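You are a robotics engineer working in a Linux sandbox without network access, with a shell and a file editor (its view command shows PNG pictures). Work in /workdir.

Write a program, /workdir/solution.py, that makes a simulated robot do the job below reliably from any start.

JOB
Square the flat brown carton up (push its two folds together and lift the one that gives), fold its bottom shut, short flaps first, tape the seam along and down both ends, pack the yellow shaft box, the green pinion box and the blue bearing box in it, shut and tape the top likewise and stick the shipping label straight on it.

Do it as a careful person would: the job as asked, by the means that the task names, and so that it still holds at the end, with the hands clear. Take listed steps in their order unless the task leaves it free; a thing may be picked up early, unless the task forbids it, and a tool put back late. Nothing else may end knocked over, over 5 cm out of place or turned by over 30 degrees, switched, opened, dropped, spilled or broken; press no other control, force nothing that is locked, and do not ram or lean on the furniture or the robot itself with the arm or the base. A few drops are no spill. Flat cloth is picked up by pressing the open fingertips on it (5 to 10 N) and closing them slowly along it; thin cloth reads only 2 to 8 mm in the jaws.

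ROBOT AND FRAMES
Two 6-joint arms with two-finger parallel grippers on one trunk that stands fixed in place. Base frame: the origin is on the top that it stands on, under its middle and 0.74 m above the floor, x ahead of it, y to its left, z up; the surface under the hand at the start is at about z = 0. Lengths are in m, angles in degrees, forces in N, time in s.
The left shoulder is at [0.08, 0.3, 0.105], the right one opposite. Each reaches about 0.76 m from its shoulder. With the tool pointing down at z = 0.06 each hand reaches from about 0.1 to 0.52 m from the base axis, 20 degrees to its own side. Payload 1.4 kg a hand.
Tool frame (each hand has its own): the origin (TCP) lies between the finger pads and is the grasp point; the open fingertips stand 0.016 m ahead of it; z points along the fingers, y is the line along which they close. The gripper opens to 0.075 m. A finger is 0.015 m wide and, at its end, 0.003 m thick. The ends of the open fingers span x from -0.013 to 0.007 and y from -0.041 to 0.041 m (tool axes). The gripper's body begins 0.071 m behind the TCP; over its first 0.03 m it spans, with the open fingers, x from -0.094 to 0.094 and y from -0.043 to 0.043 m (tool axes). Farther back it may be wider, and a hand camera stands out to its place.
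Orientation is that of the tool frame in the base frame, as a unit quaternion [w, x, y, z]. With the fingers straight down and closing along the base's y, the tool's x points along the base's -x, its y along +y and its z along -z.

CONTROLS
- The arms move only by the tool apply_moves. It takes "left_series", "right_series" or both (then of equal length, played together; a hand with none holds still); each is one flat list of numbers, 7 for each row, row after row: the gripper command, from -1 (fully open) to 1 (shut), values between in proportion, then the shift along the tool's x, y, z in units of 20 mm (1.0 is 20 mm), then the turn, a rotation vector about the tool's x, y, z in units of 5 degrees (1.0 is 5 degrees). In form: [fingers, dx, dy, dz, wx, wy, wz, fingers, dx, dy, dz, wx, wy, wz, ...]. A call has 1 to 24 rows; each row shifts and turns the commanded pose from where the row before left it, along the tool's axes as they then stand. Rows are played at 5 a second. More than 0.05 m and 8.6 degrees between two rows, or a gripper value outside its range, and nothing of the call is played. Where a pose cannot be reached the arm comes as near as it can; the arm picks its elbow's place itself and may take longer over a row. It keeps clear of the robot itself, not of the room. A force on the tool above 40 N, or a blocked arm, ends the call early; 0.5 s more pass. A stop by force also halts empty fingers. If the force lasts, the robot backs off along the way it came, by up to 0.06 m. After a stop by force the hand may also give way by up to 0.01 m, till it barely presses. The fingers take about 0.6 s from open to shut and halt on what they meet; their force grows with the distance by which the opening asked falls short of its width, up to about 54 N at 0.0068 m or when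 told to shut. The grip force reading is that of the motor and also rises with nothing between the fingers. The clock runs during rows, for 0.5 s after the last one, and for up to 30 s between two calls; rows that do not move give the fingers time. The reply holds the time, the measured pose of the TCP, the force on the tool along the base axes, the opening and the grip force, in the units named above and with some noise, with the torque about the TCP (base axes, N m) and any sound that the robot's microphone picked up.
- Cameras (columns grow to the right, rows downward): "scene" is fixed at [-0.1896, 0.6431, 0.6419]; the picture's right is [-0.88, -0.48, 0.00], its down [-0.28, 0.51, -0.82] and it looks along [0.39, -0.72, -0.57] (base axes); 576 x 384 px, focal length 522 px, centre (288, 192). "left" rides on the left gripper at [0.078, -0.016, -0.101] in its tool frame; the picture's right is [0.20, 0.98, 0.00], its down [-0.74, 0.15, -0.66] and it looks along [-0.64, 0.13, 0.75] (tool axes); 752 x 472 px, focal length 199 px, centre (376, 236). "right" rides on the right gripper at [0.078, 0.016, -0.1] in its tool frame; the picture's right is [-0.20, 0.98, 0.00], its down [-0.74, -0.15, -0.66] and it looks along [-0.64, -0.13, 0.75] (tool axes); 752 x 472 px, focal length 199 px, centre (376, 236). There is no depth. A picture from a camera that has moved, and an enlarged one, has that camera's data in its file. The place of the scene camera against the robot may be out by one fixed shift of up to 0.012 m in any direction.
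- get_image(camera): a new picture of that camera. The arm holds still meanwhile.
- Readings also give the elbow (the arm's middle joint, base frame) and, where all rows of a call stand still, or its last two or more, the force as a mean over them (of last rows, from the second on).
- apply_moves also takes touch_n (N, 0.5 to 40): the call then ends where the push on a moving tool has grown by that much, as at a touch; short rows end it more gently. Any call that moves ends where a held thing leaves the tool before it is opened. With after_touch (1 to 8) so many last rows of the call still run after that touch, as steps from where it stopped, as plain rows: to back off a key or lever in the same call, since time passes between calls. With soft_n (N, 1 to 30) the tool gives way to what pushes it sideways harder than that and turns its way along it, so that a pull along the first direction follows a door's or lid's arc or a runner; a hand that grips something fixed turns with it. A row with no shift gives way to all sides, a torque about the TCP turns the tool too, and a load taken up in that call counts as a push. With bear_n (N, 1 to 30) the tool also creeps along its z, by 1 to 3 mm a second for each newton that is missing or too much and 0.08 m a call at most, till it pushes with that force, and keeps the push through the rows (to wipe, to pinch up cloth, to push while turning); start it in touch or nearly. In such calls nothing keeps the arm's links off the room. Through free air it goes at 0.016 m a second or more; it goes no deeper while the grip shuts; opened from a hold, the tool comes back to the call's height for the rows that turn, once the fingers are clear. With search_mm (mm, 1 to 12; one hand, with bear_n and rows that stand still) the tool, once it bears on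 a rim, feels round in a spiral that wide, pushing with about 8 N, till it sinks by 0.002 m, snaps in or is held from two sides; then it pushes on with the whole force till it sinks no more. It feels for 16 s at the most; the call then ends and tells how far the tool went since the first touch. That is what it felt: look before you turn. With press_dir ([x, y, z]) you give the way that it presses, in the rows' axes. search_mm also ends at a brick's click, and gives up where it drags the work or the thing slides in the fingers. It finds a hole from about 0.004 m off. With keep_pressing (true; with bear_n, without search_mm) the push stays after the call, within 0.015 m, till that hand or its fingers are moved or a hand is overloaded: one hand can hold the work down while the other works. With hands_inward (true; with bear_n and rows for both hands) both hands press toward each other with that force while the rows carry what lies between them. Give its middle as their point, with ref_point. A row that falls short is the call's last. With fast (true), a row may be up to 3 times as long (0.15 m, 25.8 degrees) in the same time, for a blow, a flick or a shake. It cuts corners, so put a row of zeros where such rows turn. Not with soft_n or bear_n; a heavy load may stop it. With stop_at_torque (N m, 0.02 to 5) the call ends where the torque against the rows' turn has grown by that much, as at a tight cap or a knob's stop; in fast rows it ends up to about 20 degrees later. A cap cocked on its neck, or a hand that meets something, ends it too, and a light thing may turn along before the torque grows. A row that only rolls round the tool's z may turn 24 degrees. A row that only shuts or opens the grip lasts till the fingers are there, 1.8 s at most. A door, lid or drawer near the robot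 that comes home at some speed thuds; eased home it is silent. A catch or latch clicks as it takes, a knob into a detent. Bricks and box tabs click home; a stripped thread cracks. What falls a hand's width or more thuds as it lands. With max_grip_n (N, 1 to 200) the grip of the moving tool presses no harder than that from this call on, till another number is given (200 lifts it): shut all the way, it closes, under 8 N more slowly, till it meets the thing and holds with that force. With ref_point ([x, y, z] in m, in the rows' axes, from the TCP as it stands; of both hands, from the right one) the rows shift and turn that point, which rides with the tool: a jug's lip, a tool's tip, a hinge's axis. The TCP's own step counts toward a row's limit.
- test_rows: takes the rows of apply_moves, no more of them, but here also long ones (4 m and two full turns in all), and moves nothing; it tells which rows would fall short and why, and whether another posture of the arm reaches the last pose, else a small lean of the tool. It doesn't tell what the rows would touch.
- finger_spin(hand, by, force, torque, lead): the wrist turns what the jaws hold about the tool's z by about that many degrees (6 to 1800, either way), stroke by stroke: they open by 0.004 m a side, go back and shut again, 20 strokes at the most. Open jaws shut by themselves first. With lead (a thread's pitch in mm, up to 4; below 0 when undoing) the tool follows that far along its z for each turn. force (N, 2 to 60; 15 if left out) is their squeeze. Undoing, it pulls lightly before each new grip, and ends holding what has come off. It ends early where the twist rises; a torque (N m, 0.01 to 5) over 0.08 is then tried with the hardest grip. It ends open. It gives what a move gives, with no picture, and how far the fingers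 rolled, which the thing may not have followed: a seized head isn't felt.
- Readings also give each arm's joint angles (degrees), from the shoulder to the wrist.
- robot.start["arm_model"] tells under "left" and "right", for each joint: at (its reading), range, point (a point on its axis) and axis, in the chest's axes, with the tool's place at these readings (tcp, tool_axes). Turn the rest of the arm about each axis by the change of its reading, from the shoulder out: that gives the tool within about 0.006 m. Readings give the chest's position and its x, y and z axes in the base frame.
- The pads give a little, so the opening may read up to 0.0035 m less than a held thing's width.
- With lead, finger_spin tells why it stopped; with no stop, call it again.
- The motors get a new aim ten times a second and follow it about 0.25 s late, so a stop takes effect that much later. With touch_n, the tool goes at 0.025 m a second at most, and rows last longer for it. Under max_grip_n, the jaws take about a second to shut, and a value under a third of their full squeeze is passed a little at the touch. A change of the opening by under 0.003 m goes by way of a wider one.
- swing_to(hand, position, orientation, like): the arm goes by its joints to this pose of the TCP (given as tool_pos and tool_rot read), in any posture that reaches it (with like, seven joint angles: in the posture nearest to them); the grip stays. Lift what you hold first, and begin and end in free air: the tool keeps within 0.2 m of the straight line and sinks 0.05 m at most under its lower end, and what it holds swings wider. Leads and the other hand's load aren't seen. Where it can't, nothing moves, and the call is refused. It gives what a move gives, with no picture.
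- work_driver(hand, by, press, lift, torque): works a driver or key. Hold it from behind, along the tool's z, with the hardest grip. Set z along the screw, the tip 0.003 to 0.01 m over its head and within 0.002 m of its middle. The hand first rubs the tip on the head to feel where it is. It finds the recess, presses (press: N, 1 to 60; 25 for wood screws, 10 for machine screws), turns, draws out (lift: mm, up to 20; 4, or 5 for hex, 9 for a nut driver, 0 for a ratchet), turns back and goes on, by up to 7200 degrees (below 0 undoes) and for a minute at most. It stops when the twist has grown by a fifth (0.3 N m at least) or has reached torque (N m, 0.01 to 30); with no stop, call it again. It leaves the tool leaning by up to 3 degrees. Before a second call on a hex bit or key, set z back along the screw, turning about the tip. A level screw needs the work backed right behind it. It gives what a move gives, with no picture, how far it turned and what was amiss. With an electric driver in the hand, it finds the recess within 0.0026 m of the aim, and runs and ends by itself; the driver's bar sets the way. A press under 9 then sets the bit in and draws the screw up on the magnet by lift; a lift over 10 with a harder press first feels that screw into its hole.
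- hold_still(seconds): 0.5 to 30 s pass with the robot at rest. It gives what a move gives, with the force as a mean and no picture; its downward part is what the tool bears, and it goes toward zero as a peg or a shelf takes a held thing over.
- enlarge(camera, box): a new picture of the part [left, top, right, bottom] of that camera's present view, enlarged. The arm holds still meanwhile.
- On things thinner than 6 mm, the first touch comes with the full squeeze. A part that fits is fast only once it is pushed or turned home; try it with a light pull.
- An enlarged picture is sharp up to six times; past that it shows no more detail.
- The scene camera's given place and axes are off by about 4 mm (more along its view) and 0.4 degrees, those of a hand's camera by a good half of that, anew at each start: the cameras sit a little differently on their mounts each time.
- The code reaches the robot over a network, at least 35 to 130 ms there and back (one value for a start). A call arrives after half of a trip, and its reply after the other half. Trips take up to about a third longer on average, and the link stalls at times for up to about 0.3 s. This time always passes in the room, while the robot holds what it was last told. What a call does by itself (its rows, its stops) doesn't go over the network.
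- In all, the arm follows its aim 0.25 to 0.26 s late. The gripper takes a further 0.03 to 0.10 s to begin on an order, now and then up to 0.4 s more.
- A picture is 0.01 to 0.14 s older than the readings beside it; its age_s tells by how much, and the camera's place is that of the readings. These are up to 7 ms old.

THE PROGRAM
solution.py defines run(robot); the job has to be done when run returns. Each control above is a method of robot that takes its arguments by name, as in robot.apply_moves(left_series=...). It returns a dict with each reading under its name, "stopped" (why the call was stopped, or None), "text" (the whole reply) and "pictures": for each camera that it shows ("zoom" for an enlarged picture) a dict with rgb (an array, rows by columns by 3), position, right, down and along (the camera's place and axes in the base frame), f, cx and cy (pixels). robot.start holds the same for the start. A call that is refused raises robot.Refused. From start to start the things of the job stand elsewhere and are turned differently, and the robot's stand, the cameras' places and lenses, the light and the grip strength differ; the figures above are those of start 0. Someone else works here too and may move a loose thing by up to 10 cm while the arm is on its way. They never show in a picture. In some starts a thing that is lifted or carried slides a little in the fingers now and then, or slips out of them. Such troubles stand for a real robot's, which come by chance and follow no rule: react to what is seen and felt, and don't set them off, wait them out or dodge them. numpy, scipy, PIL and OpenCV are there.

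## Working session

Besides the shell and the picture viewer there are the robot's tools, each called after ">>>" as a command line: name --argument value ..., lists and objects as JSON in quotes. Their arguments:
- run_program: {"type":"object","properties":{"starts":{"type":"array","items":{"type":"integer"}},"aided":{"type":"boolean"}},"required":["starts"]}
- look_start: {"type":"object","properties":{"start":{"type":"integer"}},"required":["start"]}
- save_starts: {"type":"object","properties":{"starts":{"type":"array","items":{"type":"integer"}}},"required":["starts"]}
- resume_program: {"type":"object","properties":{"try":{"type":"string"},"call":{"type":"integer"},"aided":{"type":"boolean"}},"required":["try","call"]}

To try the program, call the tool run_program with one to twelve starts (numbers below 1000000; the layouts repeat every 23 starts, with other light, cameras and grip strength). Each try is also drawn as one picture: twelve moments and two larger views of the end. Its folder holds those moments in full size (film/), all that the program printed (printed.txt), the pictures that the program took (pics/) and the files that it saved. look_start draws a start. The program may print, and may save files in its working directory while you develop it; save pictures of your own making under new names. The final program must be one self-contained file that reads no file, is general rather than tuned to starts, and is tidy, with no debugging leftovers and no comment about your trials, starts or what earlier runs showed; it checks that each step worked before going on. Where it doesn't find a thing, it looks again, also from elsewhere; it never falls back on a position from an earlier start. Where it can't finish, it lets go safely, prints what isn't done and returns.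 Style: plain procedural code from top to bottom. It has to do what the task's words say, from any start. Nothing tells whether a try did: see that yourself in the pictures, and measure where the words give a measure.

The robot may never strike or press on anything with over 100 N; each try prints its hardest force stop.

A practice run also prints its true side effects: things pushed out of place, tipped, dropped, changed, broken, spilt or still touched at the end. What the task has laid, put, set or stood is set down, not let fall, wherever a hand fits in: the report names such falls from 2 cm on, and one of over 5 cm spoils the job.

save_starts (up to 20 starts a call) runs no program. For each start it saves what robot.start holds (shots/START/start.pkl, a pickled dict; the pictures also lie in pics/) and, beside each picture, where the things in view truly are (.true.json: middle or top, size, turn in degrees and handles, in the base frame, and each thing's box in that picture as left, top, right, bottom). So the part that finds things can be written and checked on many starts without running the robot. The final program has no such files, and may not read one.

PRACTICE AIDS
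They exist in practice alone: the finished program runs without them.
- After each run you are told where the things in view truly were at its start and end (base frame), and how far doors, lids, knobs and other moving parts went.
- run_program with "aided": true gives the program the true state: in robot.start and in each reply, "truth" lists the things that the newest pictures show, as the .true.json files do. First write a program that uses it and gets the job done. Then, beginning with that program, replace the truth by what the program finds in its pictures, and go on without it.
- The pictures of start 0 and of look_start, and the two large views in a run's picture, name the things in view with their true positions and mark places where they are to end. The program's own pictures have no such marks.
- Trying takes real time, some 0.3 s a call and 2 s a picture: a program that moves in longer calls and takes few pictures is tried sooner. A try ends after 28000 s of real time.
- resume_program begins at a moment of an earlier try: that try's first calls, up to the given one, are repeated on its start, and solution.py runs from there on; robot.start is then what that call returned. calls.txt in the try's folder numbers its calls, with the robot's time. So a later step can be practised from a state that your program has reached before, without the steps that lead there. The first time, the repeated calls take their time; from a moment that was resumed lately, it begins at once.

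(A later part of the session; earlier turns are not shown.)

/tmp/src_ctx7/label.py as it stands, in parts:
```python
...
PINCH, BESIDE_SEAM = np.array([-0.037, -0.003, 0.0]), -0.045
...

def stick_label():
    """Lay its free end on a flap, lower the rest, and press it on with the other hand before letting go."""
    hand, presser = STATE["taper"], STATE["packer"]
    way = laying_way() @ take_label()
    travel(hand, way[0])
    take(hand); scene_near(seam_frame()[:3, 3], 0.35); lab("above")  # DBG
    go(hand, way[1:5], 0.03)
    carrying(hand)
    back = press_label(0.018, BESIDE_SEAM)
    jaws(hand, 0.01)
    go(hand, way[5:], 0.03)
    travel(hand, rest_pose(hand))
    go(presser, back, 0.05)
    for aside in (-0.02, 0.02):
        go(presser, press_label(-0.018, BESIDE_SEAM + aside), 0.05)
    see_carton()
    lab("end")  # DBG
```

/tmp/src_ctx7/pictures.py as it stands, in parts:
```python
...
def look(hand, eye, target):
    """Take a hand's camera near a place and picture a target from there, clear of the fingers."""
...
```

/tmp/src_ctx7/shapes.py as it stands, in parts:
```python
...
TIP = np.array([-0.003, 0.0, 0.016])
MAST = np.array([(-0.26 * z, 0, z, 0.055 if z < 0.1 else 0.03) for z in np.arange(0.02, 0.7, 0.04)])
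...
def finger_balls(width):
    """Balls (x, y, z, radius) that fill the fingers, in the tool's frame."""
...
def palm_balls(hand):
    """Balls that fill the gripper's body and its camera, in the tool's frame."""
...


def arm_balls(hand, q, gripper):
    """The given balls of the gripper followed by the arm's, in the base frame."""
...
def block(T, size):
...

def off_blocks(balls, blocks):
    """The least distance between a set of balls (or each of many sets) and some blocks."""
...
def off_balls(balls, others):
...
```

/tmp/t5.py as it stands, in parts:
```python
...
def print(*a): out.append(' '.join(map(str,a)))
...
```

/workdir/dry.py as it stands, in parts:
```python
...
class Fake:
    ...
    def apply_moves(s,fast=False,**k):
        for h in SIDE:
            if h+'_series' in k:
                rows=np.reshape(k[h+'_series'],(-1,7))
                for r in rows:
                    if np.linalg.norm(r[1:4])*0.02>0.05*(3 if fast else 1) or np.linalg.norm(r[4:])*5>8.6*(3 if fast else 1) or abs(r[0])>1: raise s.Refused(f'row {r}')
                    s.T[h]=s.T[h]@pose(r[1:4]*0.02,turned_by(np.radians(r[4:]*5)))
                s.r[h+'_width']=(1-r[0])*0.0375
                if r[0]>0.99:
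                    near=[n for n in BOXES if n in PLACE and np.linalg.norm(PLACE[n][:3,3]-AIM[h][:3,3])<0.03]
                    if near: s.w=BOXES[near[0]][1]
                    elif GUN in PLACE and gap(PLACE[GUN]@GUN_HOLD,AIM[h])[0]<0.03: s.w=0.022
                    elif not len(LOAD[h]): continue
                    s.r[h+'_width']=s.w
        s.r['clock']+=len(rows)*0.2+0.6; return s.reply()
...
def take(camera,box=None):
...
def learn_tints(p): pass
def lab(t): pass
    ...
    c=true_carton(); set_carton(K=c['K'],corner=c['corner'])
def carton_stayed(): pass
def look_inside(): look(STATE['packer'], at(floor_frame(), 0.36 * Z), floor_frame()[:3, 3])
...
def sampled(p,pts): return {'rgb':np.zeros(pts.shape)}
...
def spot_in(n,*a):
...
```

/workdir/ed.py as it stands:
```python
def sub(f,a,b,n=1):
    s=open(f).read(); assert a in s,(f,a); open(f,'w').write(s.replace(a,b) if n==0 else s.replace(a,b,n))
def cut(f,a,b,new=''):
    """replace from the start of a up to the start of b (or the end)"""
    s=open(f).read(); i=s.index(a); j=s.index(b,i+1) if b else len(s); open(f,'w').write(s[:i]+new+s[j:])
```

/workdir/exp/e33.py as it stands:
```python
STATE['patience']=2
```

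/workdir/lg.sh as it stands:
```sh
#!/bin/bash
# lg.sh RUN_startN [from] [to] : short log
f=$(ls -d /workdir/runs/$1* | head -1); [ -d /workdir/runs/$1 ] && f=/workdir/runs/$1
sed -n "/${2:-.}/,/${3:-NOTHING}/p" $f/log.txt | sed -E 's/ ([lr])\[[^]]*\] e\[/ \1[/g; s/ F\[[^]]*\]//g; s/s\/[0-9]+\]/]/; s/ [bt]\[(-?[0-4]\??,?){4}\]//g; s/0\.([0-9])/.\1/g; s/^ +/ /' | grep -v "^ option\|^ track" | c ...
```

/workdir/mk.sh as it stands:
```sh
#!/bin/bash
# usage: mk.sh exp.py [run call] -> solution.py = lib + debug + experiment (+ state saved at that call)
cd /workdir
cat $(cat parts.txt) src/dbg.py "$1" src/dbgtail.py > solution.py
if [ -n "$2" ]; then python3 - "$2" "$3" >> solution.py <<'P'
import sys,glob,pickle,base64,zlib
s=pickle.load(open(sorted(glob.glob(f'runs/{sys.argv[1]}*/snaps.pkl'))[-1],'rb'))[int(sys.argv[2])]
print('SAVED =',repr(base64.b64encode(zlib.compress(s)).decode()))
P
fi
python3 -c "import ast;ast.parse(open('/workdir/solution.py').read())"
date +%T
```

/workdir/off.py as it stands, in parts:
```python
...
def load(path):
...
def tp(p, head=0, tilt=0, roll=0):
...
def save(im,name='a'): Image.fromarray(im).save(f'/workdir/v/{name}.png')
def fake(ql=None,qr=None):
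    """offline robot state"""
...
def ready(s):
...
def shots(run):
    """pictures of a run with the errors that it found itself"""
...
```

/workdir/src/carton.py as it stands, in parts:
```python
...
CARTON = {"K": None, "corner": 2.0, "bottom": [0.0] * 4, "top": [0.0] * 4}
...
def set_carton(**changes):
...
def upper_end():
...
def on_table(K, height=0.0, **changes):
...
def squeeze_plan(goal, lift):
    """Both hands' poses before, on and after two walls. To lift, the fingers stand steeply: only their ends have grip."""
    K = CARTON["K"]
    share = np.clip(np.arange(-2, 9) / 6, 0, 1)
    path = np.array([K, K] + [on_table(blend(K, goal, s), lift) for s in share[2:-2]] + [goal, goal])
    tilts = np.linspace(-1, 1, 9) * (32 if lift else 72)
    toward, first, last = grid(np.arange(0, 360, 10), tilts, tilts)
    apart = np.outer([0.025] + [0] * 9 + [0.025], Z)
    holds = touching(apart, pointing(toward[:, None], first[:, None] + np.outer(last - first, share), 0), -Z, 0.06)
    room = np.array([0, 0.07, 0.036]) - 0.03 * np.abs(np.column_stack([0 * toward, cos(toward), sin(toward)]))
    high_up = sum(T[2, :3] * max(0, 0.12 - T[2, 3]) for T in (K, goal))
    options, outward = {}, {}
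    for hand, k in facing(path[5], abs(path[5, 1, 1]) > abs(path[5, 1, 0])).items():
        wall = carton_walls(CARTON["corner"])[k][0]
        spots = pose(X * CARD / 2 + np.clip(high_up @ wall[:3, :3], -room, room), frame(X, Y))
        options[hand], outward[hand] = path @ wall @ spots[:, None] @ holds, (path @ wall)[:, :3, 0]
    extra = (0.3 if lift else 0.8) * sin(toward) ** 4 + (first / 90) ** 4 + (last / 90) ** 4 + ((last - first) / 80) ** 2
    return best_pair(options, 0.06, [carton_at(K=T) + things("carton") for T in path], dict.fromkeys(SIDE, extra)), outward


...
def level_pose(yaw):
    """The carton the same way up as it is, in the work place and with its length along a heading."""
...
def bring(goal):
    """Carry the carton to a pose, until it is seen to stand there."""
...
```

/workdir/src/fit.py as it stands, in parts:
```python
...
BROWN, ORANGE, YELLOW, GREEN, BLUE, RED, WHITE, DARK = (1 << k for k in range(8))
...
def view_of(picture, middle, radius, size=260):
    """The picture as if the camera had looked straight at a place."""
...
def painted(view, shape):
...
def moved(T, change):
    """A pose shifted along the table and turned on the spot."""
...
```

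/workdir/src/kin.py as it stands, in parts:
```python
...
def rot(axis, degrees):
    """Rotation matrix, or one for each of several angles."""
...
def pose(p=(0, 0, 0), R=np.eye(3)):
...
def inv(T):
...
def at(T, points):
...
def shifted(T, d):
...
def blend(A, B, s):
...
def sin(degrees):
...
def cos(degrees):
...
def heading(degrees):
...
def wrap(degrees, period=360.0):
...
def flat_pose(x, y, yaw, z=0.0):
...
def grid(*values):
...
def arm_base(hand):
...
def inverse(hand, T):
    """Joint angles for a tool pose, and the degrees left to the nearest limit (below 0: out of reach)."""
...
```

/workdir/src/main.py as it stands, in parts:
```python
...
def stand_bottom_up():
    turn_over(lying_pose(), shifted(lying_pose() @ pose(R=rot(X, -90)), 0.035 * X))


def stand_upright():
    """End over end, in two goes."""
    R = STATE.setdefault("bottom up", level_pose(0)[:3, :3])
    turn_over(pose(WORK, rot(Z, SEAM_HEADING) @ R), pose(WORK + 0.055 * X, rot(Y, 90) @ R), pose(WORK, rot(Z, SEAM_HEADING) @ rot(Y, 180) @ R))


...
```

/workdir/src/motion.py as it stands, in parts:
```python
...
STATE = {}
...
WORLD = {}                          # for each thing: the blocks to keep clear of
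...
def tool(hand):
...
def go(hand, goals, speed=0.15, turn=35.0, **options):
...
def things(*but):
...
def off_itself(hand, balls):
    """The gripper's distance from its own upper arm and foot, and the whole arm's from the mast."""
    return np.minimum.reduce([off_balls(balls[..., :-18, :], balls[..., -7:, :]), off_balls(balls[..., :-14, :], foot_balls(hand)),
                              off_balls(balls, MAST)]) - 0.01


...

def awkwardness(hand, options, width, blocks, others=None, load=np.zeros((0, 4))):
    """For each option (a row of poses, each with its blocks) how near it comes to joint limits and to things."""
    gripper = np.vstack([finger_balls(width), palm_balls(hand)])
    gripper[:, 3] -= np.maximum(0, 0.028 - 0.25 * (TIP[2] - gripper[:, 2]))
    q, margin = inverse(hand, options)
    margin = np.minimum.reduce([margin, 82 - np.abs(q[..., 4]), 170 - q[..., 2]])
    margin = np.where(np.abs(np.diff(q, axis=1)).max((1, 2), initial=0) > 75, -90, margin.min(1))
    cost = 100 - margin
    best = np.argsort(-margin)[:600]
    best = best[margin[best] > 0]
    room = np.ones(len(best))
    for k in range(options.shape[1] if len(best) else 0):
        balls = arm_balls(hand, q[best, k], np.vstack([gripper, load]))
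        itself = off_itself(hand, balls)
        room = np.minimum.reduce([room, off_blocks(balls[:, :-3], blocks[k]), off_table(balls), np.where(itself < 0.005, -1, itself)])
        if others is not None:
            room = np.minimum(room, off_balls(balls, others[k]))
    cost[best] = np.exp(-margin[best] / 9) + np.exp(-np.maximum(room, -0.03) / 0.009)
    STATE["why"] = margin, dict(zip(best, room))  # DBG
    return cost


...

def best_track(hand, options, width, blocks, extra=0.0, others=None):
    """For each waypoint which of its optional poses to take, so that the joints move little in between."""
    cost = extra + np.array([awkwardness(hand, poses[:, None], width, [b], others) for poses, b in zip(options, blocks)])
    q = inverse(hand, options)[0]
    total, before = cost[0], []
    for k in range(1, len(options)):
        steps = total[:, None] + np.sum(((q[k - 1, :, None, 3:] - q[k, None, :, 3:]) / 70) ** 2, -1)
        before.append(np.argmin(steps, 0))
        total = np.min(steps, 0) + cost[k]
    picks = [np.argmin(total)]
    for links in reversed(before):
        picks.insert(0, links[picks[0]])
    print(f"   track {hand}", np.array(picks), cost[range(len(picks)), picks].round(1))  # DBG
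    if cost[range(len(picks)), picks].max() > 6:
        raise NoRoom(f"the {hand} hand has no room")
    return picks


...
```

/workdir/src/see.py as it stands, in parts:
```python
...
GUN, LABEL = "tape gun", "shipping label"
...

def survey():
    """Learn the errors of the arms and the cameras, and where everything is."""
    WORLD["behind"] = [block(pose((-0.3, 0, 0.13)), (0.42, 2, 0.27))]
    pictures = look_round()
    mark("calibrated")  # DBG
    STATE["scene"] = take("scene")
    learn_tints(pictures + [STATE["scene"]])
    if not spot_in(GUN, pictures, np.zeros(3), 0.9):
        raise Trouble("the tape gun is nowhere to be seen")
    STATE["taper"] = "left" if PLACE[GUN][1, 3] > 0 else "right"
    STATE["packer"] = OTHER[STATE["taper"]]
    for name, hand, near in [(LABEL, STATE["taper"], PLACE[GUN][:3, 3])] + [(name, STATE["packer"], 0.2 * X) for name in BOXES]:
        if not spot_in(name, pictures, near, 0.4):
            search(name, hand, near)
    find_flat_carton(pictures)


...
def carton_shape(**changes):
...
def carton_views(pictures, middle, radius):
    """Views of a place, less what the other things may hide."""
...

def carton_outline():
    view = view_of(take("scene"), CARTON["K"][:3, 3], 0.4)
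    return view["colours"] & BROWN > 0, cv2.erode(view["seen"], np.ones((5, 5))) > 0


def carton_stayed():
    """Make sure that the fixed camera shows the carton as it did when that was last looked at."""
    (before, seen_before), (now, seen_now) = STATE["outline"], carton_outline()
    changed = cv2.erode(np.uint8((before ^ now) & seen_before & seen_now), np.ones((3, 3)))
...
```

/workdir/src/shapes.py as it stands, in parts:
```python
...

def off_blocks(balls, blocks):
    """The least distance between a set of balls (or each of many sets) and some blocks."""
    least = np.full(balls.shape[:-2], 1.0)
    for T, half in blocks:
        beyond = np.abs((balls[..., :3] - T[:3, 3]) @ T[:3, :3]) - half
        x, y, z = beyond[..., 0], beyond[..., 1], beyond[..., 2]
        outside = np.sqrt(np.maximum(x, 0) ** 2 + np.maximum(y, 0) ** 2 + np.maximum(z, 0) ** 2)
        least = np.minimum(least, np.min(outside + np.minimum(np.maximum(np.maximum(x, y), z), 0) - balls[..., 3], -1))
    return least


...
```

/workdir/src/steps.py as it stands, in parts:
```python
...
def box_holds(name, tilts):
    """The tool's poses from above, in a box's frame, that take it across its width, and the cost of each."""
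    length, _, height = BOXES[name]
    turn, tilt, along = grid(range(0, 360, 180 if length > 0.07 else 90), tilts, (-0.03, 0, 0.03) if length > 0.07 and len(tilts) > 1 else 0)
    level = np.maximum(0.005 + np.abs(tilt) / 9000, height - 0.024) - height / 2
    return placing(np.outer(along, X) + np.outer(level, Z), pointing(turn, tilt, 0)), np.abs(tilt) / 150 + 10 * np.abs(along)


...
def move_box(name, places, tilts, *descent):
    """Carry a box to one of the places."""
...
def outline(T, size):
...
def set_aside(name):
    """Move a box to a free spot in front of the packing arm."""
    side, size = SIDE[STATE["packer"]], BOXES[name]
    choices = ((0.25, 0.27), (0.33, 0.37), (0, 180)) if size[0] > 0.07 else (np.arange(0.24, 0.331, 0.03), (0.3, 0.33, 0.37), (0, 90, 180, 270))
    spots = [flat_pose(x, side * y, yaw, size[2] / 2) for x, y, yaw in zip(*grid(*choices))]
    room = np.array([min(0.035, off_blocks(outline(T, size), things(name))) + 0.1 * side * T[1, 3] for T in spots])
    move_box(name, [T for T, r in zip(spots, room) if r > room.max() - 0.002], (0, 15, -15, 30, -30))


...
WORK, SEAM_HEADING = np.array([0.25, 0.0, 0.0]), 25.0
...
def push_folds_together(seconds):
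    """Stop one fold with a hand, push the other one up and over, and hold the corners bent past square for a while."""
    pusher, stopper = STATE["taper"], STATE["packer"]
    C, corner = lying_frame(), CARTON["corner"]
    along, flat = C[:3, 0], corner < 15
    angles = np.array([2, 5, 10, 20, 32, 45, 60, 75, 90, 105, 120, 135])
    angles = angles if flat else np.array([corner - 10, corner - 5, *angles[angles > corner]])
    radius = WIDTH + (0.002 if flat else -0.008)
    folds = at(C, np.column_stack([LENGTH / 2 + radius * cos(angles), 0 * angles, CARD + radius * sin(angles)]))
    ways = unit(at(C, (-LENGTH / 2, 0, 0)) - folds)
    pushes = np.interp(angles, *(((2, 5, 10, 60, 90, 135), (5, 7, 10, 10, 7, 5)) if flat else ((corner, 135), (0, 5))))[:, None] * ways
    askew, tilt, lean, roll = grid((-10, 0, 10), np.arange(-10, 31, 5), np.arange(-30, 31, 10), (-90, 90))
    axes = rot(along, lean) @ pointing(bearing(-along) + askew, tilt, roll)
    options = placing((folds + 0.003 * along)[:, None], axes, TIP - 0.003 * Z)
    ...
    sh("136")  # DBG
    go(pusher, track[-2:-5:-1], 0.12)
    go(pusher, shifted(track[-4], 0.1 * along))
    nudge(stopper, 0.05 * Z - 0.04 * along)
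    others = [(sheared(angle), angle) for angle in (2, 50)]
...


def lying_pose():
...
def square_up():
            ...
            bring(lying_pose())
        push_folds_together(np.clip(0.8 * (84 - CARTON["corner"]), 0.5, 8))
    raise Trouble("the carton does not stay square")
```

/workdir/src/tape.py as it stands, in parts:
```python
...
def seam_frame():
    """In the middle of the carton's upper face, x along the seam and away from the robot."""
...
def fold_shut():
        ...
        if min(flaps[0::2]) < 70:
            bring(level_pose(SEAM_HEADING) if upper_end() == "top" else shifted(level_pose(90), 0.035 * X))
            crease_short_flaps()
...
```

```bash
cd /workdir && for s in 13 14 10 3; do echo "-- $s"; W=140 ./lg.sh 061_start$s "boxes aside" ": square the" | grep "\] in:\|\] 45\|\] 75\|136:\|rest:\|dragged\|stop" | sed 's/ yaw[0-9]* up-y//; s/ r\[[^]]*\] [0-9]*d//' | tr '\n' ';' | cut -c1-1500; echo; done
```

```text
-- 13
[153] dragged: l[-6 9 6] 2d | K[.251 .086 .007]~0 c2;[182] in: l[1 0 2] 1d | K[.252 .071 .007]~0 c2;[189] 45: l[8 24 2] 7d | K[.252 .043 .065]~0 c47;[192] 75: l[3 5 8] 2d | K[.25 -.004 .09 ]~1 c84;[205] 136: l[4 53 21] 10d | K[.248 -.04 .08 ]~5 c135;[216] rest: | K[.25 .015 .087]~0 c81;[229] in: l[1 -1 4] 1d | K[.25 .015 .088]~0 c81;[238] 136: l[3 47 26] 8d | K[.247 -.036 .077]~4 c135;[249] rest: | K[.253 .042 .086]~0 c75;[262] in: l[0 -1 6] 1d | K[.253 .042 .086]~0 c75;[277] 136: l[2 47 26] 8d | K[.25 -.017 .077]~4 c135;[289] rest: | K[.255 .056 .086]~0 c75;[301] in: l[-1 -1 6] 1d | K[.255 .056 .086]~0 c75;[317] 136: l[-1 46 25] 8d | K[.252 -.004 .077]~4 c135;[328] rest: | K[.258 .067 .086]~0 c76;[367] in: l[-2 0 8] 1d | K[.24 .001 .087]~0 c78;[378] 136: l[-4 48 26] 8d | K[.241 -.056 .077]~4 c135;[390] rest: | K[.242 .012 .087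]~0 c78;[403] in: l[-4 1 7] 1d | K[.242 .012 .087]~0 c78;[415] 136: l[-6 48 26] 7d | K[.242 -.044 .077]~4 c135;[426] rest: | K[.243 .029 .087]~0 c78;[439] in: l[-4 2 8] 1d | K[.243 .029 .087]~0 c78;[451] 136: l[-9 48 25] 8d | K[.243 -.026 .076]~4 c135;[463] rest: | K[.244 .047 .086]~0 c76;[476] in: l[-4 2 9] 1d | K[.244 .047 .086]~0 c76;[489] 136: l[-10 48 25] 8d | K[.244 -.01 .076]~4 c135;[501] rest: | K[.245 .057 .087]~0 c79;[545] in: l[-1 0 0] 0d | K[.25 -.001 .088]~0 c81;[554] 136: l[0 53 23] 10d | K[.251 -.051 .077]~4 c135;[565] rest: | K[.248 -.01 .088]~0 c93;

-- 14
[148] dragged: l[-9 10 7] 2d | K[.255 .09 .007]~0 c2;[176] in: l[-1 0 -2] 1d | K[.255 .079 .007]~0 c2;[183] 45: l[5 25 2] 7d | K[.254 .05 .066]~0 c47;[186] 75: l[-1 8 7] 2d | K[.251 .002 .09 ]~1 c85;[198] 136: l[1 57 21] 10d | K[.248 -.032 .079]~5 c135;[209] rest: | K[.252 .022 .088]~0 c82;[221] in: l[-4 2 1] 1d | K[.252 .023 .088]~0 c82;[230] 136: l[0 52 25] 8d | K[.251 -.025 .077]~4 c135;[241] rest: | K[.258 .056 .084]~0 c72;[253] in: l[-3 1 3] 1d | K[.258 .056 .085]~0 c72;[268] 136: l[-3 52 25] 8d | K[.255 -.004 .077]~4 c135;[279] rest: | K[.263 .067 .086]~0 c75;[317] in: l[-6 3 5] 1d | K[.246 .006 .087]~0 c78;[329] 136: l[-8 54 27] 8d | K[.247 -.046 .077]~4 c135;[340] rest: | K[.248 .029 .086]~0 c76;[352] in: l[-5 4 6] 1d | K[.248 .029 .086]~0 c76;[367] 136: l[-6 54 26] 8d | K[.25 -.025 .077]~4 c135;[379] rest: | K[.252 .042 .087]~0 c79;[391] in: l[-6 4 5] 2d | K[.252 .042 .087]~0 c79;[403] 136: l[-9 52 25] 7d | K[.253 -.01 .077]~4 c135;[414] rest: | K[.256 .062 .086]~0 c77;[453] in: l[-1 2 -5] 1d | K[.248 .001 .087]~0 c77;[466] 136: l[4 58 23] 10d | K[.249 -.053 .077]~4 c135;[477] rest: | K[.247 -.006 .088]~0 c93;

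-- 10
[146] dragged: l[0 13 8] 2d | K[.252 .087 .007]~0 c2;[173] in: l[1 0 -1] 1d | K[.252 .073 .007]~0 c2;[180] 45: l[7 29 -2] 8d | K[.254 .044 .064]~0 c46;[183] 75: l[2 8 7] 2d | K[.253 -.005 .089]~1 c86;[195] 136: l[2 58 22] 10d | K[.252 -.039 .079]~5 c135;[206] rest: | K[.251 .02 .088]~0 c83;[218] in: l[-2 2 1] 1d | K[.251 .021 .088]~0 c83;[226] 136: l[3 51 26] 8d | K[.252 -.029 .077]~4 c135;[238] rest: | K[.252 .051 .085]~0 c74;[250] in: l[-3 1 2] 1d | K[.252 .051 .085]~0 c74;[265] 136: l[-5 51 25] 8d | K[.253 -.011 .077]~4 c135;[276] rest: | K[.257 .072 .085]~0 c73;[315] in: l[-4 2 2] 1d | K[.244 .003 .086]~0 c77;[327] 136: l[-7 52 27] 8d | K[.246 -.055 .076]~4 c135;[339] rest: | K[.247 .03 .085]~0 c73;[351] in: l[-5 1 3] 1d | K[.247 .03 .085]~0 c73;[367] 136: l[-9 51 26] 9d | K[.249 -.033 .076]~4 c135;[378] rest: | K[.248 .048 .085]~0 c74;[391] in: l[-4 1 3] 2d | K[.248 .048 .085]~0 c74;[406] 136: l[-8 51 26] 8d | K[.251 -.014 .076]~4 c135;[418] rest: | K[.251 .064 .085]~0 c73;[430] in: l[-4 0 2] 2d | K[.251 .064 .085]~0 c73;[446] 136: l[-8 51 25] 8d | K[.254 .002 .076]~4 c135;[457] rest: | K[.255 .082 .085]~0 c74;[496] in: l[-6 0 3] 2d | K[.243 .004 .087]~0 c77;[508] 136: l[-10 52 27] 8d | K[.247 -.053 .077]~4 c135;[519] rest: | K[.247 .027 .085]~0 c74;[536] in: l[-7 0 3] 2d | K[.247 .027 .085]~0 c74;[552] 136: l[-12 51 27] 8d | K[.249 -.035 .077]~4 c135;[564] rest: | K[.25 .046 .085]~0 c73;[576] in: l[0 1 1] 0d | K[.25 .046 .085]~0 c73;[591] 136: l[5 54 24] 10d | K[.252 -.

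-- 3
[148] dragged: l[2 6 6] 2d | K[.252 .095 .007]~0 c2;[178] in: l[3 0 3] 2d | K[.254 .086 .007]~0 c2;[184] 45: l[-1 0 5] 1d | K[.254 .086 .007]~0 c2;[187] 75: l[-3 1 4] 1d | K[.254 .086 .007]~0 c2;[199] 136: l[-4 1 8] 1d | K[.254 .086 .007]~0 c2;[211] rest: | K[.254 .086 .007]~0 c2;[231] in: l[2 0 2] 1d | K[.255 .077 .007]~0 c2;[238] 45: l[9 23 3] 6d | K[.255 .047 .066]~0 c48;[241] 75: l[2 6 8] 2d | K[.252 -.001 .09 ]~1 c85;[253] 136: l[1 53 22] 10d | K[.249 -.036 .08 ]~5 c135;[264] rest: | K[.25 .001 .089]~0 c92;
```

```bash
cd /workdir && cat > /tmp/t6.py <<'E'
exec(open('/workdir/off.py').read())
for t0,t1 in ((228,250),(544,566)):
  for h,c,A,T,F,M,why in pickle.load(open('runs/061_start13/rec.pkl','rb')):
    if t0<=c<=t1: print(h[0],round(c,1),at(T,TIP).round(3),((at(T,TIP)-at(A,TIP))*1000).round(),T[:3,2].round(2),np.round(F),why or '')
  print()
E
python3 /tmp/t6.py; ls runs/061_start13/film
```

```text
r 228.7 [ 0.247 -0.135  0.001] [-1. -4.  4.] [ 0.05  0.38 -0.93] [-2. -3.  3.] 
l 229.5 [0.261 0.179 0.156] [-0. -0.  2.] [ 0.5  -0.03 -0.87] [-1.  2. -2.] 
l 230.5 [0.262 0.165 0.161] [ 1. -1.  3.] [ 0.5  -0.03 -0.86] [-0.  1. -2.] 
l 232.0 [0.258 0.112 0.166] [-0.  4.  3.] [ 0.49 -0.11 -0.87] [-0.  0. -0.] 
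r 232.0 [ 0.249 -0.136  0.002] [ 1. -4.  5.] [ 0.08  0.64 -0.77] [ 3. -2.  3.] 
l 234.4 [0.253 0.026 0.138] [ 3. 47. 26.] [ 0.51 -0.06 -0.86] [-3. 12. 13.] 
l 240.2 [0.261 0.104 0.175] [ 2. -7. 12.] [ 0.5  -0.15 -0.85] [-2. -2.  3.] 
l 241.6 [0.267 0.209 0.169] [ 4. -3.  5.] [ 0.5  -0.11 -0.86] [-2. -1. -1.] 
r 242.8 [ 0.245 -0.175  0.048] [-2. -4. -0.] [ 0.07  0.64 -0.77] [ 0.  1. -1.] 
l 245.4 [0.329 0.271 0.412] [ 1. -1.  2.] [ 0.72 -0.56 -0.41] [-0.  1.  2.] 
r 248.2 [ 0.332 -0.272  0.408] [ 1. -3.  0.] [ 0.72  0.55 -0.41] [-1.  2. -3.] 

r 544.1 [ 0.261 -0.15   0.001] [-0. -3.  0.] [ 0.01  0.38 -0.92] [ 0. -0. -0.] stopped in row 2 (right hand): the force on the tool changed by as much as was asked; the commanded pose now lies on the row's line, as far along as the tool got
r 545.0 [ 0.262 -0.15   0.001] [ 1. -3.  3.] [ 0.02  0.38 -0.92] [-0. -1.  5.] 
l 545.8 [0.245 0.162 0.153] [-3.  1. -2.] [ 0.5  -0.06 -0.87] [-1.  2. -3.] 
l 546.8 [0.247 0.148 0.158] [-2. -0. -1.] [ 0.5  -0.06 -0.86] [ 0.  2. -0.] 
l 548.2 [0.248 0.095 0.161] [-2.  2. -2.] [ 0.5  -0.07 -0.86] [-0.  1. -2.] 
r 548.2 [ 0.262 -0.151  0.001] [ 1. -4.  4.] [ 0.03  0.64 -0.77] [0. 1. 2.] 
l 550.7 [0.253 0.015 0.136] [ 0. 53. 23.] [ 0.52  0.01 -0.86] [-3.  8. 17.] 
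l 555.8 [0.252 0.095 0.165] [ 1. -1.  1.] [ 0.51 -0.06 -0.86] [ 0. -3.  1.] 
l 557.2 [0.247 0.196 0.165] [ 1. -1.  2.] [ 0.5  -0.06 -0.86] [ 1. -3.  1.] 
r 558.5 [ 0.262 -0.19   0.046] [-1. -3. -2.] [ 0.02  0.64 -0.77] [ 1.  0. -1.] 
l 561.3 [0.327 0.271 0.408] [-1. -1. -2.] [ 0.72 -0.55 -0.43] [ 1. -2. -4.] 
r 564.1 [ 0.331 -0.273  0.407] [-0. -4. -1.] [ 0.72  0.55 -0.41] [ 0.  1. -3.] 

00_0s.png
01_47s.png
02_133s.png
03_189s.png
04_331s.png
05_429s.png
06_503s.png
07_541s.png
08_625s.png
09_692s.png
10_806s.png
11_833s.png
```

```bash
cd /workdir && ls -d runs/058* && cat > /tmp/t7.py <<'E'
exec(open('/workdir/off.py').read())
ims=[]
xs=np.arange(0.8,-0.4,-0.005); ys=np.arange(0.9,-0.9,-0.005)
pts=np.stack(np.broadcast_arrays(xs[:,None],ys,0),-1)
def top(P):
    M=[sampled(p,pts) for p in P]
    rgb=np.array([np.where(m['seen'][...,None]>0,m['rgb'],np.nan) for m in M],np.float32)
    return np.uint8(np.nan_to_num(np.nanmedian(rgb,0)))
for r in ('061_start4','061_start8'): ims.append(top(shots(r)[:22]))
for s in (0,12):
    P,T=ready(s); learn_tints(P); ims.append(top([p for p in P if p['camera']!='scene'][:24]))
save(np.vstack([np.hstack(ims[:2]),np.hstack(ims[2:])]))
E
python3 /tmp/t7.py 2>&1 | tail -3
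```

```text
runs/058_start0
runs/058_start11
runs/058_start12
runs/058_start13
runs/058_start14
runs/058_start19
runs/058_start2
runs/058_start4
runs/058_start5
runs/058_start7
/tmp/t7.py:8: RuntimeWarning: All-NaN slice encountered
  return np.uint8(np.nan_to_num(np.nanmedian(rgb,0)))
```

View /workdir/v/a.png

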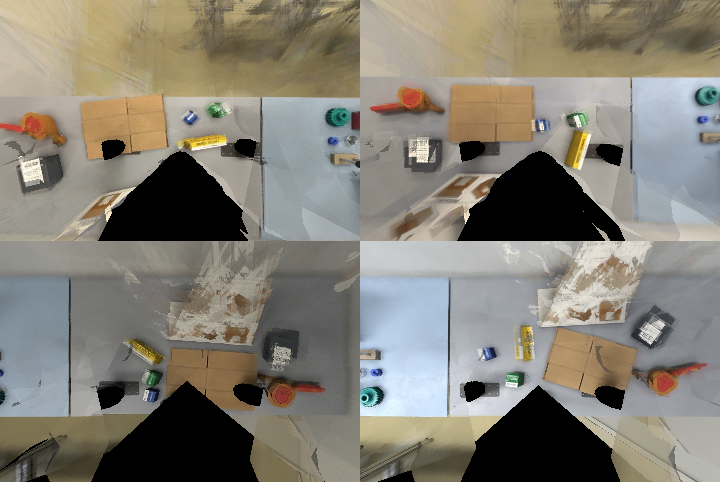

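```bash
cd /workdir && python3 - <<'E'
exec(open('/workdir/ed.py').read())
sub('src/carton.py','''    high_up = sum(T[2, :3] * max(0, 0.12 - T[2, 3]) for T in (K, goal))''','''    handy = sum(T[2, :3] * max(0, 0.12 - T[2, 3]) + T[0, :3] * max(0, 0.3 - T[0, 3]) * (lift > 0) for T in (K, goal))''')
sub('src/carton.py','np.clip(high_up @','np.clip(handy @')
E
cat > /tmp/t5.py <<'E'
exec(open('/workdir/off.py').read())
import builtins
fake(); STATE.update(taper='left',packer='right'); WORLD["behind"] = [block(pose((-0.3, 0, 0.13)), (0.42, 2, 0.27))]
out=[]
def print(*a): out.append(' '.join(map(str,a)))
def c(K,goal,**k):
    set_carton(K=K,**k); set_carton(K=on_table(K))
    try: squeeze_plan(on_table(goal),0.015)
    except Trouble: pass
    return round(min(9,max(map(float,out[-1].split()[4:6]))),1)
L=lying_pose(); U=L@pose(R=rot(X,-90))
N=((0,0,0),(-0.01,0.012,4),(-0.01,0.012,-4),(-0.01,-0.012,4),(-0.01,-0.012,-4))
for a,g in ((-0.02,-0.02),(-0.02,0),(0,0),(0,0.02),(0,0.035)):
    builtins.print('first',a,g,[c(moved(shifted(L,a*X),n),shifted(U,g*X),corner=89) for n in N])
R=rot(X,180)
for s in (90,-90):
  for g in (-0.02,0,0.02,0.04):
    A=pose(WORK,rot(Z,25)@R); B=pose(WORK+g*X,rot(Y,s)@R); C=pose(WORK,rot(Z,25)@rot(Y,180)@R)
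    builtins.print(s,g,[c(moved(A,n),B,bottom=[90]*4) for n in N],[c(moved(B,n),C,bottom=[90]*4) for n in N])
E
python3 /tmp/t5.py
```

```text
first -0.02 -0.02 [1.7, 1.7, 1.7, 1.5, 1.7]
first -0.02 0 [0.7, 0.7, 0.8, 0.8, 0.7]
first 0 0 [0.7, 0.7, 0.8, 0.8, 0.7]
first 0 0.02 [0.7, 0.7, 0.8, 0.7, 0.7]
first 0 0.035 [0.7, 0.7, 1.0, 0.9, 0.7]
90 -0.02 [1.5, 1.7, 1.7, 0.8, 1.4] [8.4, 9, 2.2, 9, 9]
90 0 [1.2, 1.5, 1.3, 0.7, 1.2] [9, 9, 1.6, 9, 9]
90 0.02 [1.0, 1.4, 1.2, 0.7, 1.1] [9, 9, 1.1, 9, 9]
90 0.04 [1.0, 1.3, 1.0, 0.8, 1.0] [1.0, 2.2, 1.0, 1.3, 1.0]
-90 -0.02 [5.4, 4.9, 4.8, 4.8, 1.6] [1.5, 9, 1.3, 9, 1.4]
-90 0 [1.6, 1.5, 1.7, 1.5, 1.4] [1.2, 9, 1.2, 9, 1.1]
-90 0.02 [1.0, 1.0, 1.1, 1.0, 1.1] [0.9, 1.4, 1.0, 1.5, 0.9]
-90 0.04 [0.7, 0.8, 0.6, 0.8, 0.6] [1.0, 1.1, 0.9, 1.1, 0.8]
```

```bash
cd /workdir && cat > /tmp/t1.py <<'E'
exec(open('/workdir/off.py').read())
D=[d for d in pickle.load(open('runs/060_start3/tests.pkl','rb')) if 'at its end' not in d[2] and 'another posture' not in d[2]]
D=[d for d in D if (d[0][:3,3]-arm_base('left'))@heading(-28)>0.0]
T=np.array([d[0] for d in D]); bad=np.array(['every row' not in d[2] for d in D])
h='left'; G=np.vstack([finger_balls(0.075),palm_balls(h)]); nf=len(finger_balls(0.075))
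T0=tp((0.25,0.2,0.14),-30)
paths=np.array([[blend(T0,U,s) for s in np.linspace(0.5,1,6)] for U in T])
Q,M=inverse(h,paths); B=arm_balls(h,Q,G)
up=np.array([off_balls(b[..., :-18, :], b[..., -7:, :]) for b in B]).min(1)
res=[]
for hy in (0.04,0.06,0.08,0.1):
  for hz in (0.02,0.04,0.06,0.08):
    bl=[block(pose((0.06,0.3,0)),(0.072,2*hy,2*hz))]
    f=off_blocks(B[:,:,:nf],bl).min(1); p=off_blocks(B[:,:,nf:-14],bl).min(1)
    for a in (-0.01,0,0.005,0.01):
      for b in np.arange(0,0.07,0.005):
        for c in np.arange(0,0.07,0.005):
          pr=(up<a)|(f<b)|(p<c); res.append((int((pr!=bad).sum()),int((~pr&bad).sum()),hy,hz,a,round(b,3),round(c,3)))
res.sort()
for r in res[:5]: print(*r)
res.sort(key=lambda r:r[0]+4*r[1])
for r in res[:3]: print(*r)
E
python3 /tmp/t1.py; grep -h "pick" runs/061_start{13,14,3,10}/log.txt | tr '\n' ';' | sed 's/ *pick//g; s/ shaft box\| pinion box\| bearing box//g'; grep -h "saw.*22\|calibration" runs/061_start{13,14,3,10}/log.txt | sed 's/.*\] 0\./ /; s/ err//' | tr '\n' ';'
```

```text
28 16 0.1 0.06 0.01 0.0 0.005
28 16 0.1 0.06 0.01 0.0 0.01
29 16 0.1 0.06 0.01 0.0 0.015
29 17 0.1 0.06 0.01 0.0 0.0
32 10 0.1 0.06 0.01 0.005 0.0
32 10 0.1 0.06 0.01 0.005 0.0
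32 10 0.1 0.06 0.01 0.005 0.005
32 10 0.1 0.06 0.01 0.005 0.01
 yellow 1 0.12; green 0 0.13; blue 12 0.41; blue 10 0.47; blue 7 0.67; yellow 16 0.11; green 5 0.5; blue 0 0.17; yellow 16 0.11; green 10 0.13; blue 15 0.28; yellow 1 0.15; green 16 0.19; blue 10 0.17;   calibration 5359 0.8 [-0.2 -0.   0.   2.3  0.9  1.2] [ 0.2 -0.1 -0.   3.1 -1.4  1.1]; 3; 90 [1 3] -0.2; 86 [2 0] -0.4; 83 [2 2] -0.2; 79 [-1  0] 1.3;   calibration 4149 0.76 [ 0.1  0.3  0.1  2.6  0.1 -0.5] [-0.1  0.1  0.1  2.5  1.6  2.7]; 5; 6; 9; 5; 80 [-3 -5] -1.1; 2;   calibration 4473 0.78 [-0.1  0.1  0.1  3.6  1.1  4.5] [-0.   0.1  0.  -0.4  2.3 -0.3]; 6; 89 [ 0 -1] -0.0; 8; 74 [ 4 -5] 3.3; 64 [-3 -1] -4.1;   calibration 4822 0.81 [-0.1  0.1  0.1  2.  -1.1 -2. ] [ 0.1  0.2  0.1 -2.2 -1.6 -0.2]; 75 [2 1] -0.0; 89 [3 1] -0.4; 88 [-2 -5] 1.5; 1; 67 [-1 -1] 1.1;
```

```bash
cd /workdir && cat > /tmp/t8.py <<'E'
exec(open('/workdir/off.py').read())
P=shots('061_start14'); S=[p for p in P if p['camera']=='scene']
print([(p['n'],p['tag']) for p in S][-12:])
a=[p for p in S if p['n']<=360][-1]; b=[p for p in S if p['n']<=371][-1]
CARTON.update(b['snap']['CARTON']); ims=[]
V=[view_of(p,CARTON['K'][:3,3],0.4) for p in (a,b)]
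for v in V: ims.append(v['rgb']//np.where(v['seen']>0,1,2).astype(np.uint8)[...,None])
m=[v['colours']&BROWN>0 for v in V]
ims.append(np.uint8(np.stack([m[0],m[1],(V[0]['seen']&V[1]['seen'])==0],-1)*255))
save(np.hstack(ims))
E
python3 /tmp/t8.py
```

```text
[(322, 'square the carton up'), (325, 'stand it bottom up'), (334, 'stand it bottom up'), (337, 'flaps'), (347, 'flaps'), (350, 'flaps'), (359, 'flaps'), (370, 'fold the bottom shut'), (386, 'trouble'), (397, 'trouble'), (413, 'trouble'), (424, 'trouble')]
```

View /workdir/v/a.png

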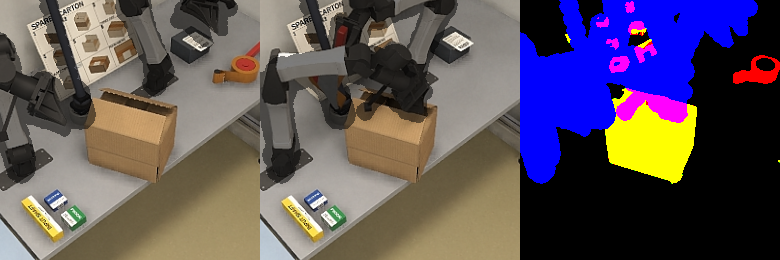

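```bash
cd /workdir && cat > /tmp/e3.py <<'E'
exec(open('/workdir/ed.py').read())
s='src/see.py'
cut(s,'def carton_outline','def carton_stayed','''def carton_outline():
    """Where the fixed camera shows card, and where it could, at and next to the carton."""
    view, = carton_views([take("scene")], CARTON["K"][:3, 3], 0.32)
    near = cv2.dilate(painted(view, carton_shape()), np.ones((25, 25))) > 0
    return view["colours"] & BROWN > 0, near & (cv2.erode(view["seen"], np.ones((7, 7))) > 0)


''')
sub(s,'''def survey():''','''def table_edge(pictures):
    """A frame on the table's far edge, x outward: the line in the table's plane along which the pictures agree on an edge."""
    x, y = np.meshgrid(np.arange(0, 1, 0.004), np.arange(-0.6, 0.6, 0.01))
    steps, counts = 0, 0.5
    for p in pictures:
        strip = sampled(p, np.stack([x, y, 0 * x], -1))
        seen = cv2.erode(strip["seen"], np.ones((5, 5))) > 0
        step = np.abs(np.gradient(cv2.GaussianBlur(np.log(strip["rgb"] + 20.0), (0, 0), 1), axis=1)).max(-1)
        steps, counts = steps + np.minimum(step, 0.06) * seen, counts + seen

    def agreement(line):
        columns = np.int32((line[0] - y[:, 0] * sin(line[1]) / cos(line[1])) / 0.004)
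        return np.median((steps / counts)[range(len(y)), columns])

    ahead, yaw = max(zip(*grid(np.arange(0.26, 0.7, 0.004), range(-20, 21))), key=agreement)
    print("   edge", round(ahead, 3), yaw, round(agreement((ahead, yaw)), 3))  # DBG
    return flat_pose(ahead, 0, yaw)


def survey():''')
sub(s,'''    if not spot_in(GUN, pictures''','''    STATE["edge"] = table_edge(pictures)
    if not spot_in(GUN, pictures''')
sub('src/shapes.py','''def off_blocks(''','''def foot_plate(hand):
    return block(pose(arm_base(hand) * (1, 1, 0)), (0.072, 0.2, 0.12))


def off_blocks(''')
sub('src/motion.py','''                              off_balls(balls, MAST)]) - 0.01''','''                              off_blocks(balls[..., :-14, :], [foot_plate(hand)]) + 0.008, off_balls(balls, MAST)]) - 0.01''')
sub('src/motion.py','''    gripper[:, 3] -= np.maximum(0, 0.028 - 0.25 * (TIP[2] - gripper[:, 2]))
''','''    may_touch = np.maximum(0, 0.028 - 0.25 * (TIP[2] - gripper[:, 2]))
''')
sub('src/motion.py','''        balls = arm_balls(hand, q[best, k], np.vstack([gripper, load]))
        itself = off_itself(hand, balls)
''','''        balls = arm_balls(hand, q[best, k], gripper)
        itself = off_itself(hand, balls)
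        balls[:, :len(gripper), 3] -= may_touch
''')
sub('src/motion.py',', others=None, load=np.zeros((0, 4))):',', others=None):')
sub('src/motion.py','np.where(itself < 0.005, -1, itself)','np.where(itself < 0.002, -1, itself)')
t='src/steps.py'
sub(t,'(-0.03, 0, 0.03) if length','np.linspace(-0.056, 0.056, 5) if length')
sub(t,'np.abs(tilt) / 150 + 10 * np.abs(along)','np.abs(tilt) / 150 + 300 * along ** 2')
cut(t,'''    choices = ((0.25''','''    move_box(name, [T for''','''    yaws = (0, 180) if size[0] > 0.07 else (0, 90, 180, 270)
    spots = [flat_pose(x, side * y, yaw, size[2] / 2) for x, y, yaw in zip(*grid((0.24, 0.26, 0.3, 0.33), (0.22, 0.295, 0.33, 0.37), yaws))]
    spots = [T for T in spots if (inv(STATE["edge"]) @ T)[0, 3] < -0.04 and (size[0] < 0.07 or 0.25 < T[0, 3] < 0.27)]
    room = np.array([min(0.025, off_blocks(outline(T, size), things(name))) + 0.1 * side * T[1, 3] for T in spots])
''')
sub(t,'''    go(pusher, track[-2:-5:-1], 0.12)
    go(pusher, shifted(track[-4], 0.1 * along))
''','''    go(pusher, shifted(tool(pusher), np.outer((0, 0.04, 0.11), along) + np.outer((0, 0.04, 0.08), Z)), 0.06)
''')
sub(t,'60, 75, 90, 105, 120, 135])','60, 75, 90, 105, 118, 130])')
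sub(t,'np.clip(0.8 * (84 - CARTON["corner"]), 0.5, 8)','np.clip(0.6 * (84 - CARTON["corner"]), 0.5, 7)')
sub('src/main.py','shifted(lying_pose() @ pose(R=rot(X, -90)), 0.035 * X)','lying_pose() @ pose(R=rot(X, -90))')
sub('src/main.py','WORK + 0.055 * X','WORK + 0.042 * X')
sub('src/tape.py','''bring(level_pose(SEAM_HEADING) if upper_end() == "top" else shifted(level_pose(90), 0.035 * X))''','''bring(level_pose(SEAM_HEADING if upper_end() == "top" else 90))''')
sub('dry.py','def carton_stayed','def table_edge(p): return flat_pose(0.315 if start==4 else 0.37,0,0)\ndef carton_stayed')
E
python3 /tmp/e3.py; cat > /tmp/t9.py <<'E'
exec(open('/workdir/off.py').read())
import time
for s in (4,8,13,3):
    P=shots(f'061_start{s}'); t=time.time(); table_edge(P[:22]); print(time.time()-t)
for s in (0,5,19):
    P,T=ready(s); learn_tints(P); table_edge([p for p in P if p['camera']!='scene'][:24])
E
python3 /tmp/t9.py; ./mk.sh exp/e33.py; python3 dry.py 4 | grep "pick\|set \|pair"|cut -c1-70; for s in 8 13 14 16 17 19 22; do python3 dry.py $s -q -n; done | cut -c1-150 | grep -v "cost 3.[45]"
```

```text
   edge 0.316 0 0.056
0.2095355987548828
   edge 0.416 0 0.054
0.21000409126281738
   edge 0.372 0 0.054
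0.21272945404052734
   edge 0.42 1 0.055
0.2402050495147705
   edge 0.268 -4 0.037
   edge 0.416 0 0.055
   edge 0.416 0 0.053
04:33:04
   pick yellow shaft box 32 0.62
   set yellow shaft box [ 0.26  -0.37   0.017] {'centre': [0.103, -0.1
   pick blue bearing box 0 0.13
   set blue bearing box [ 0.26 -0.22  0.01] {'centre': [0.215, -0.051,
== call 42: set the small boxes aside
   pair 441 207 cost -0.07 -0.01 room 0.120
   pair 2126 2642 cost 0.91 0.78 room 0.256
   pair 1132 2023 cost 0.70 1.48 room 0.248
   pair 1591 977 cost 0.44 0.57 room 0.030
   pair 1277 10 cost 1.26 0.55 room 0.169
   pair 1221 871 cost 0.14 0.25 room 0.034
   pair 430 1943 cost 0.97 0.47 room 0.182
   pair 1962 2897 cost 0.95 0.77 room 0.182
   pick yellow shaft box 1 0.54
   set yellow shaft box [0.262 0.056 0.029] {'centre': [0.103, -0.1, 0
   pick green pinion box 0 1.13
   set green pinion box [0.34  0.009 0.027] {}
   pick blue bearing box 0 0.53
   set blue bearing box [ 0.279 -0.02   0.022] {'centre': [0.215, -0.0
   pair 2173 1327 cost 3.45 0.34 room 0.024
   pair 1195 984 cost 0.17 0.15 room 0.030
8 clock 686 calls 334 cpu 12
   pair 1132 1942 cost 0.70 2.12 room 0.248
13 clock 672 calls 327 cpu 12
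14 clock 750 calls 359 cpu 16
16 clock 700 calls 332 cpu 14
clipped right [ 0.148 -0.187  0.253] [ 49. -35.  99.  87.   6.  10.] 0.4
Could not set the small boxes aside: the yellow shaft box could not be moved.
Could not set the small boxes aside: the yellow shaft box could not be moved.
Could not set the small boxes aside: the yellow shaft box could not be moved.
Not done: set the small boxes aside, square the carton up, stand it bottom up, fold the bottom shut, tape the bottom, stand it upright, pack the boxes
17 clock 138 calls 102 cpu 1
19 clock 669 calls 316 cpu 12
22 clock 688 calls 333 cpu 14
```

```bash
cd /workdir && cat > /tmp/e4.py <<'E'
exec(open('/workdir/ed.py').read())
sub('dry.py','AIM[h][:3,3])<0.03]','AIM[h][:3,3])<(0.06 if "yellow" in n else 0.02)]')
l='src/label.py'
sub(l,'''def stick_label():''','''def check_label():
    """Make sure that the whole label lies on the top, square with the carton."""
    S = seam_frame()
    picture = look(STATE["packer"], at(S, (0, -0.06, 0.2)), at(S, (0, BESIDE_SEAM, 0)))
    x, y = np.meshgrid(np.arange(-0.11, 0.11, 0.001), np.arange(-0.085, 0.07, 0.001))
    top = sampled(picture, at(S, np.stack([x, y, 0 * x], -1)))
    paper = cv2.morphologyEx(np.uint8(top["colours"] & BROWN == 0) & top["seen"], cv2.MORPH_OPEN, np.ones((15, 15)))
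    _, size, angle = cv2.minAreaRect(cv2.findNonZero(paper)) if paper.any() else (0, (0, 0), 0)
    print("   label seen", np.round(_), np.round(size), round(wrap(angle, 90), 1), paper.sum())  # DBG


def stick_label():''')
sub(l,'''    lab("end")  # DBG''','''    lab("end")  # DBG
    check_label()''')
E
python3 /tmp/e4.py; ./mk.sh exp/e33.py; python3 dry.py 17 -q
```

```text
04:34:50
   pair 2173 1327 cost 3.45 0.34 room 0.024
Traceback (most recent call last):
  File "solution.py", line 2218, in run
  File "solution.py", line 2062, in run
  File "solution.py", line 2044, in attempt
  File "solution.py", line 1998, in stick_label
  File "solution.py", line 1976, in check_label
KeyError: 'colours'

17 clock 673 calls 326 cpu 13
```

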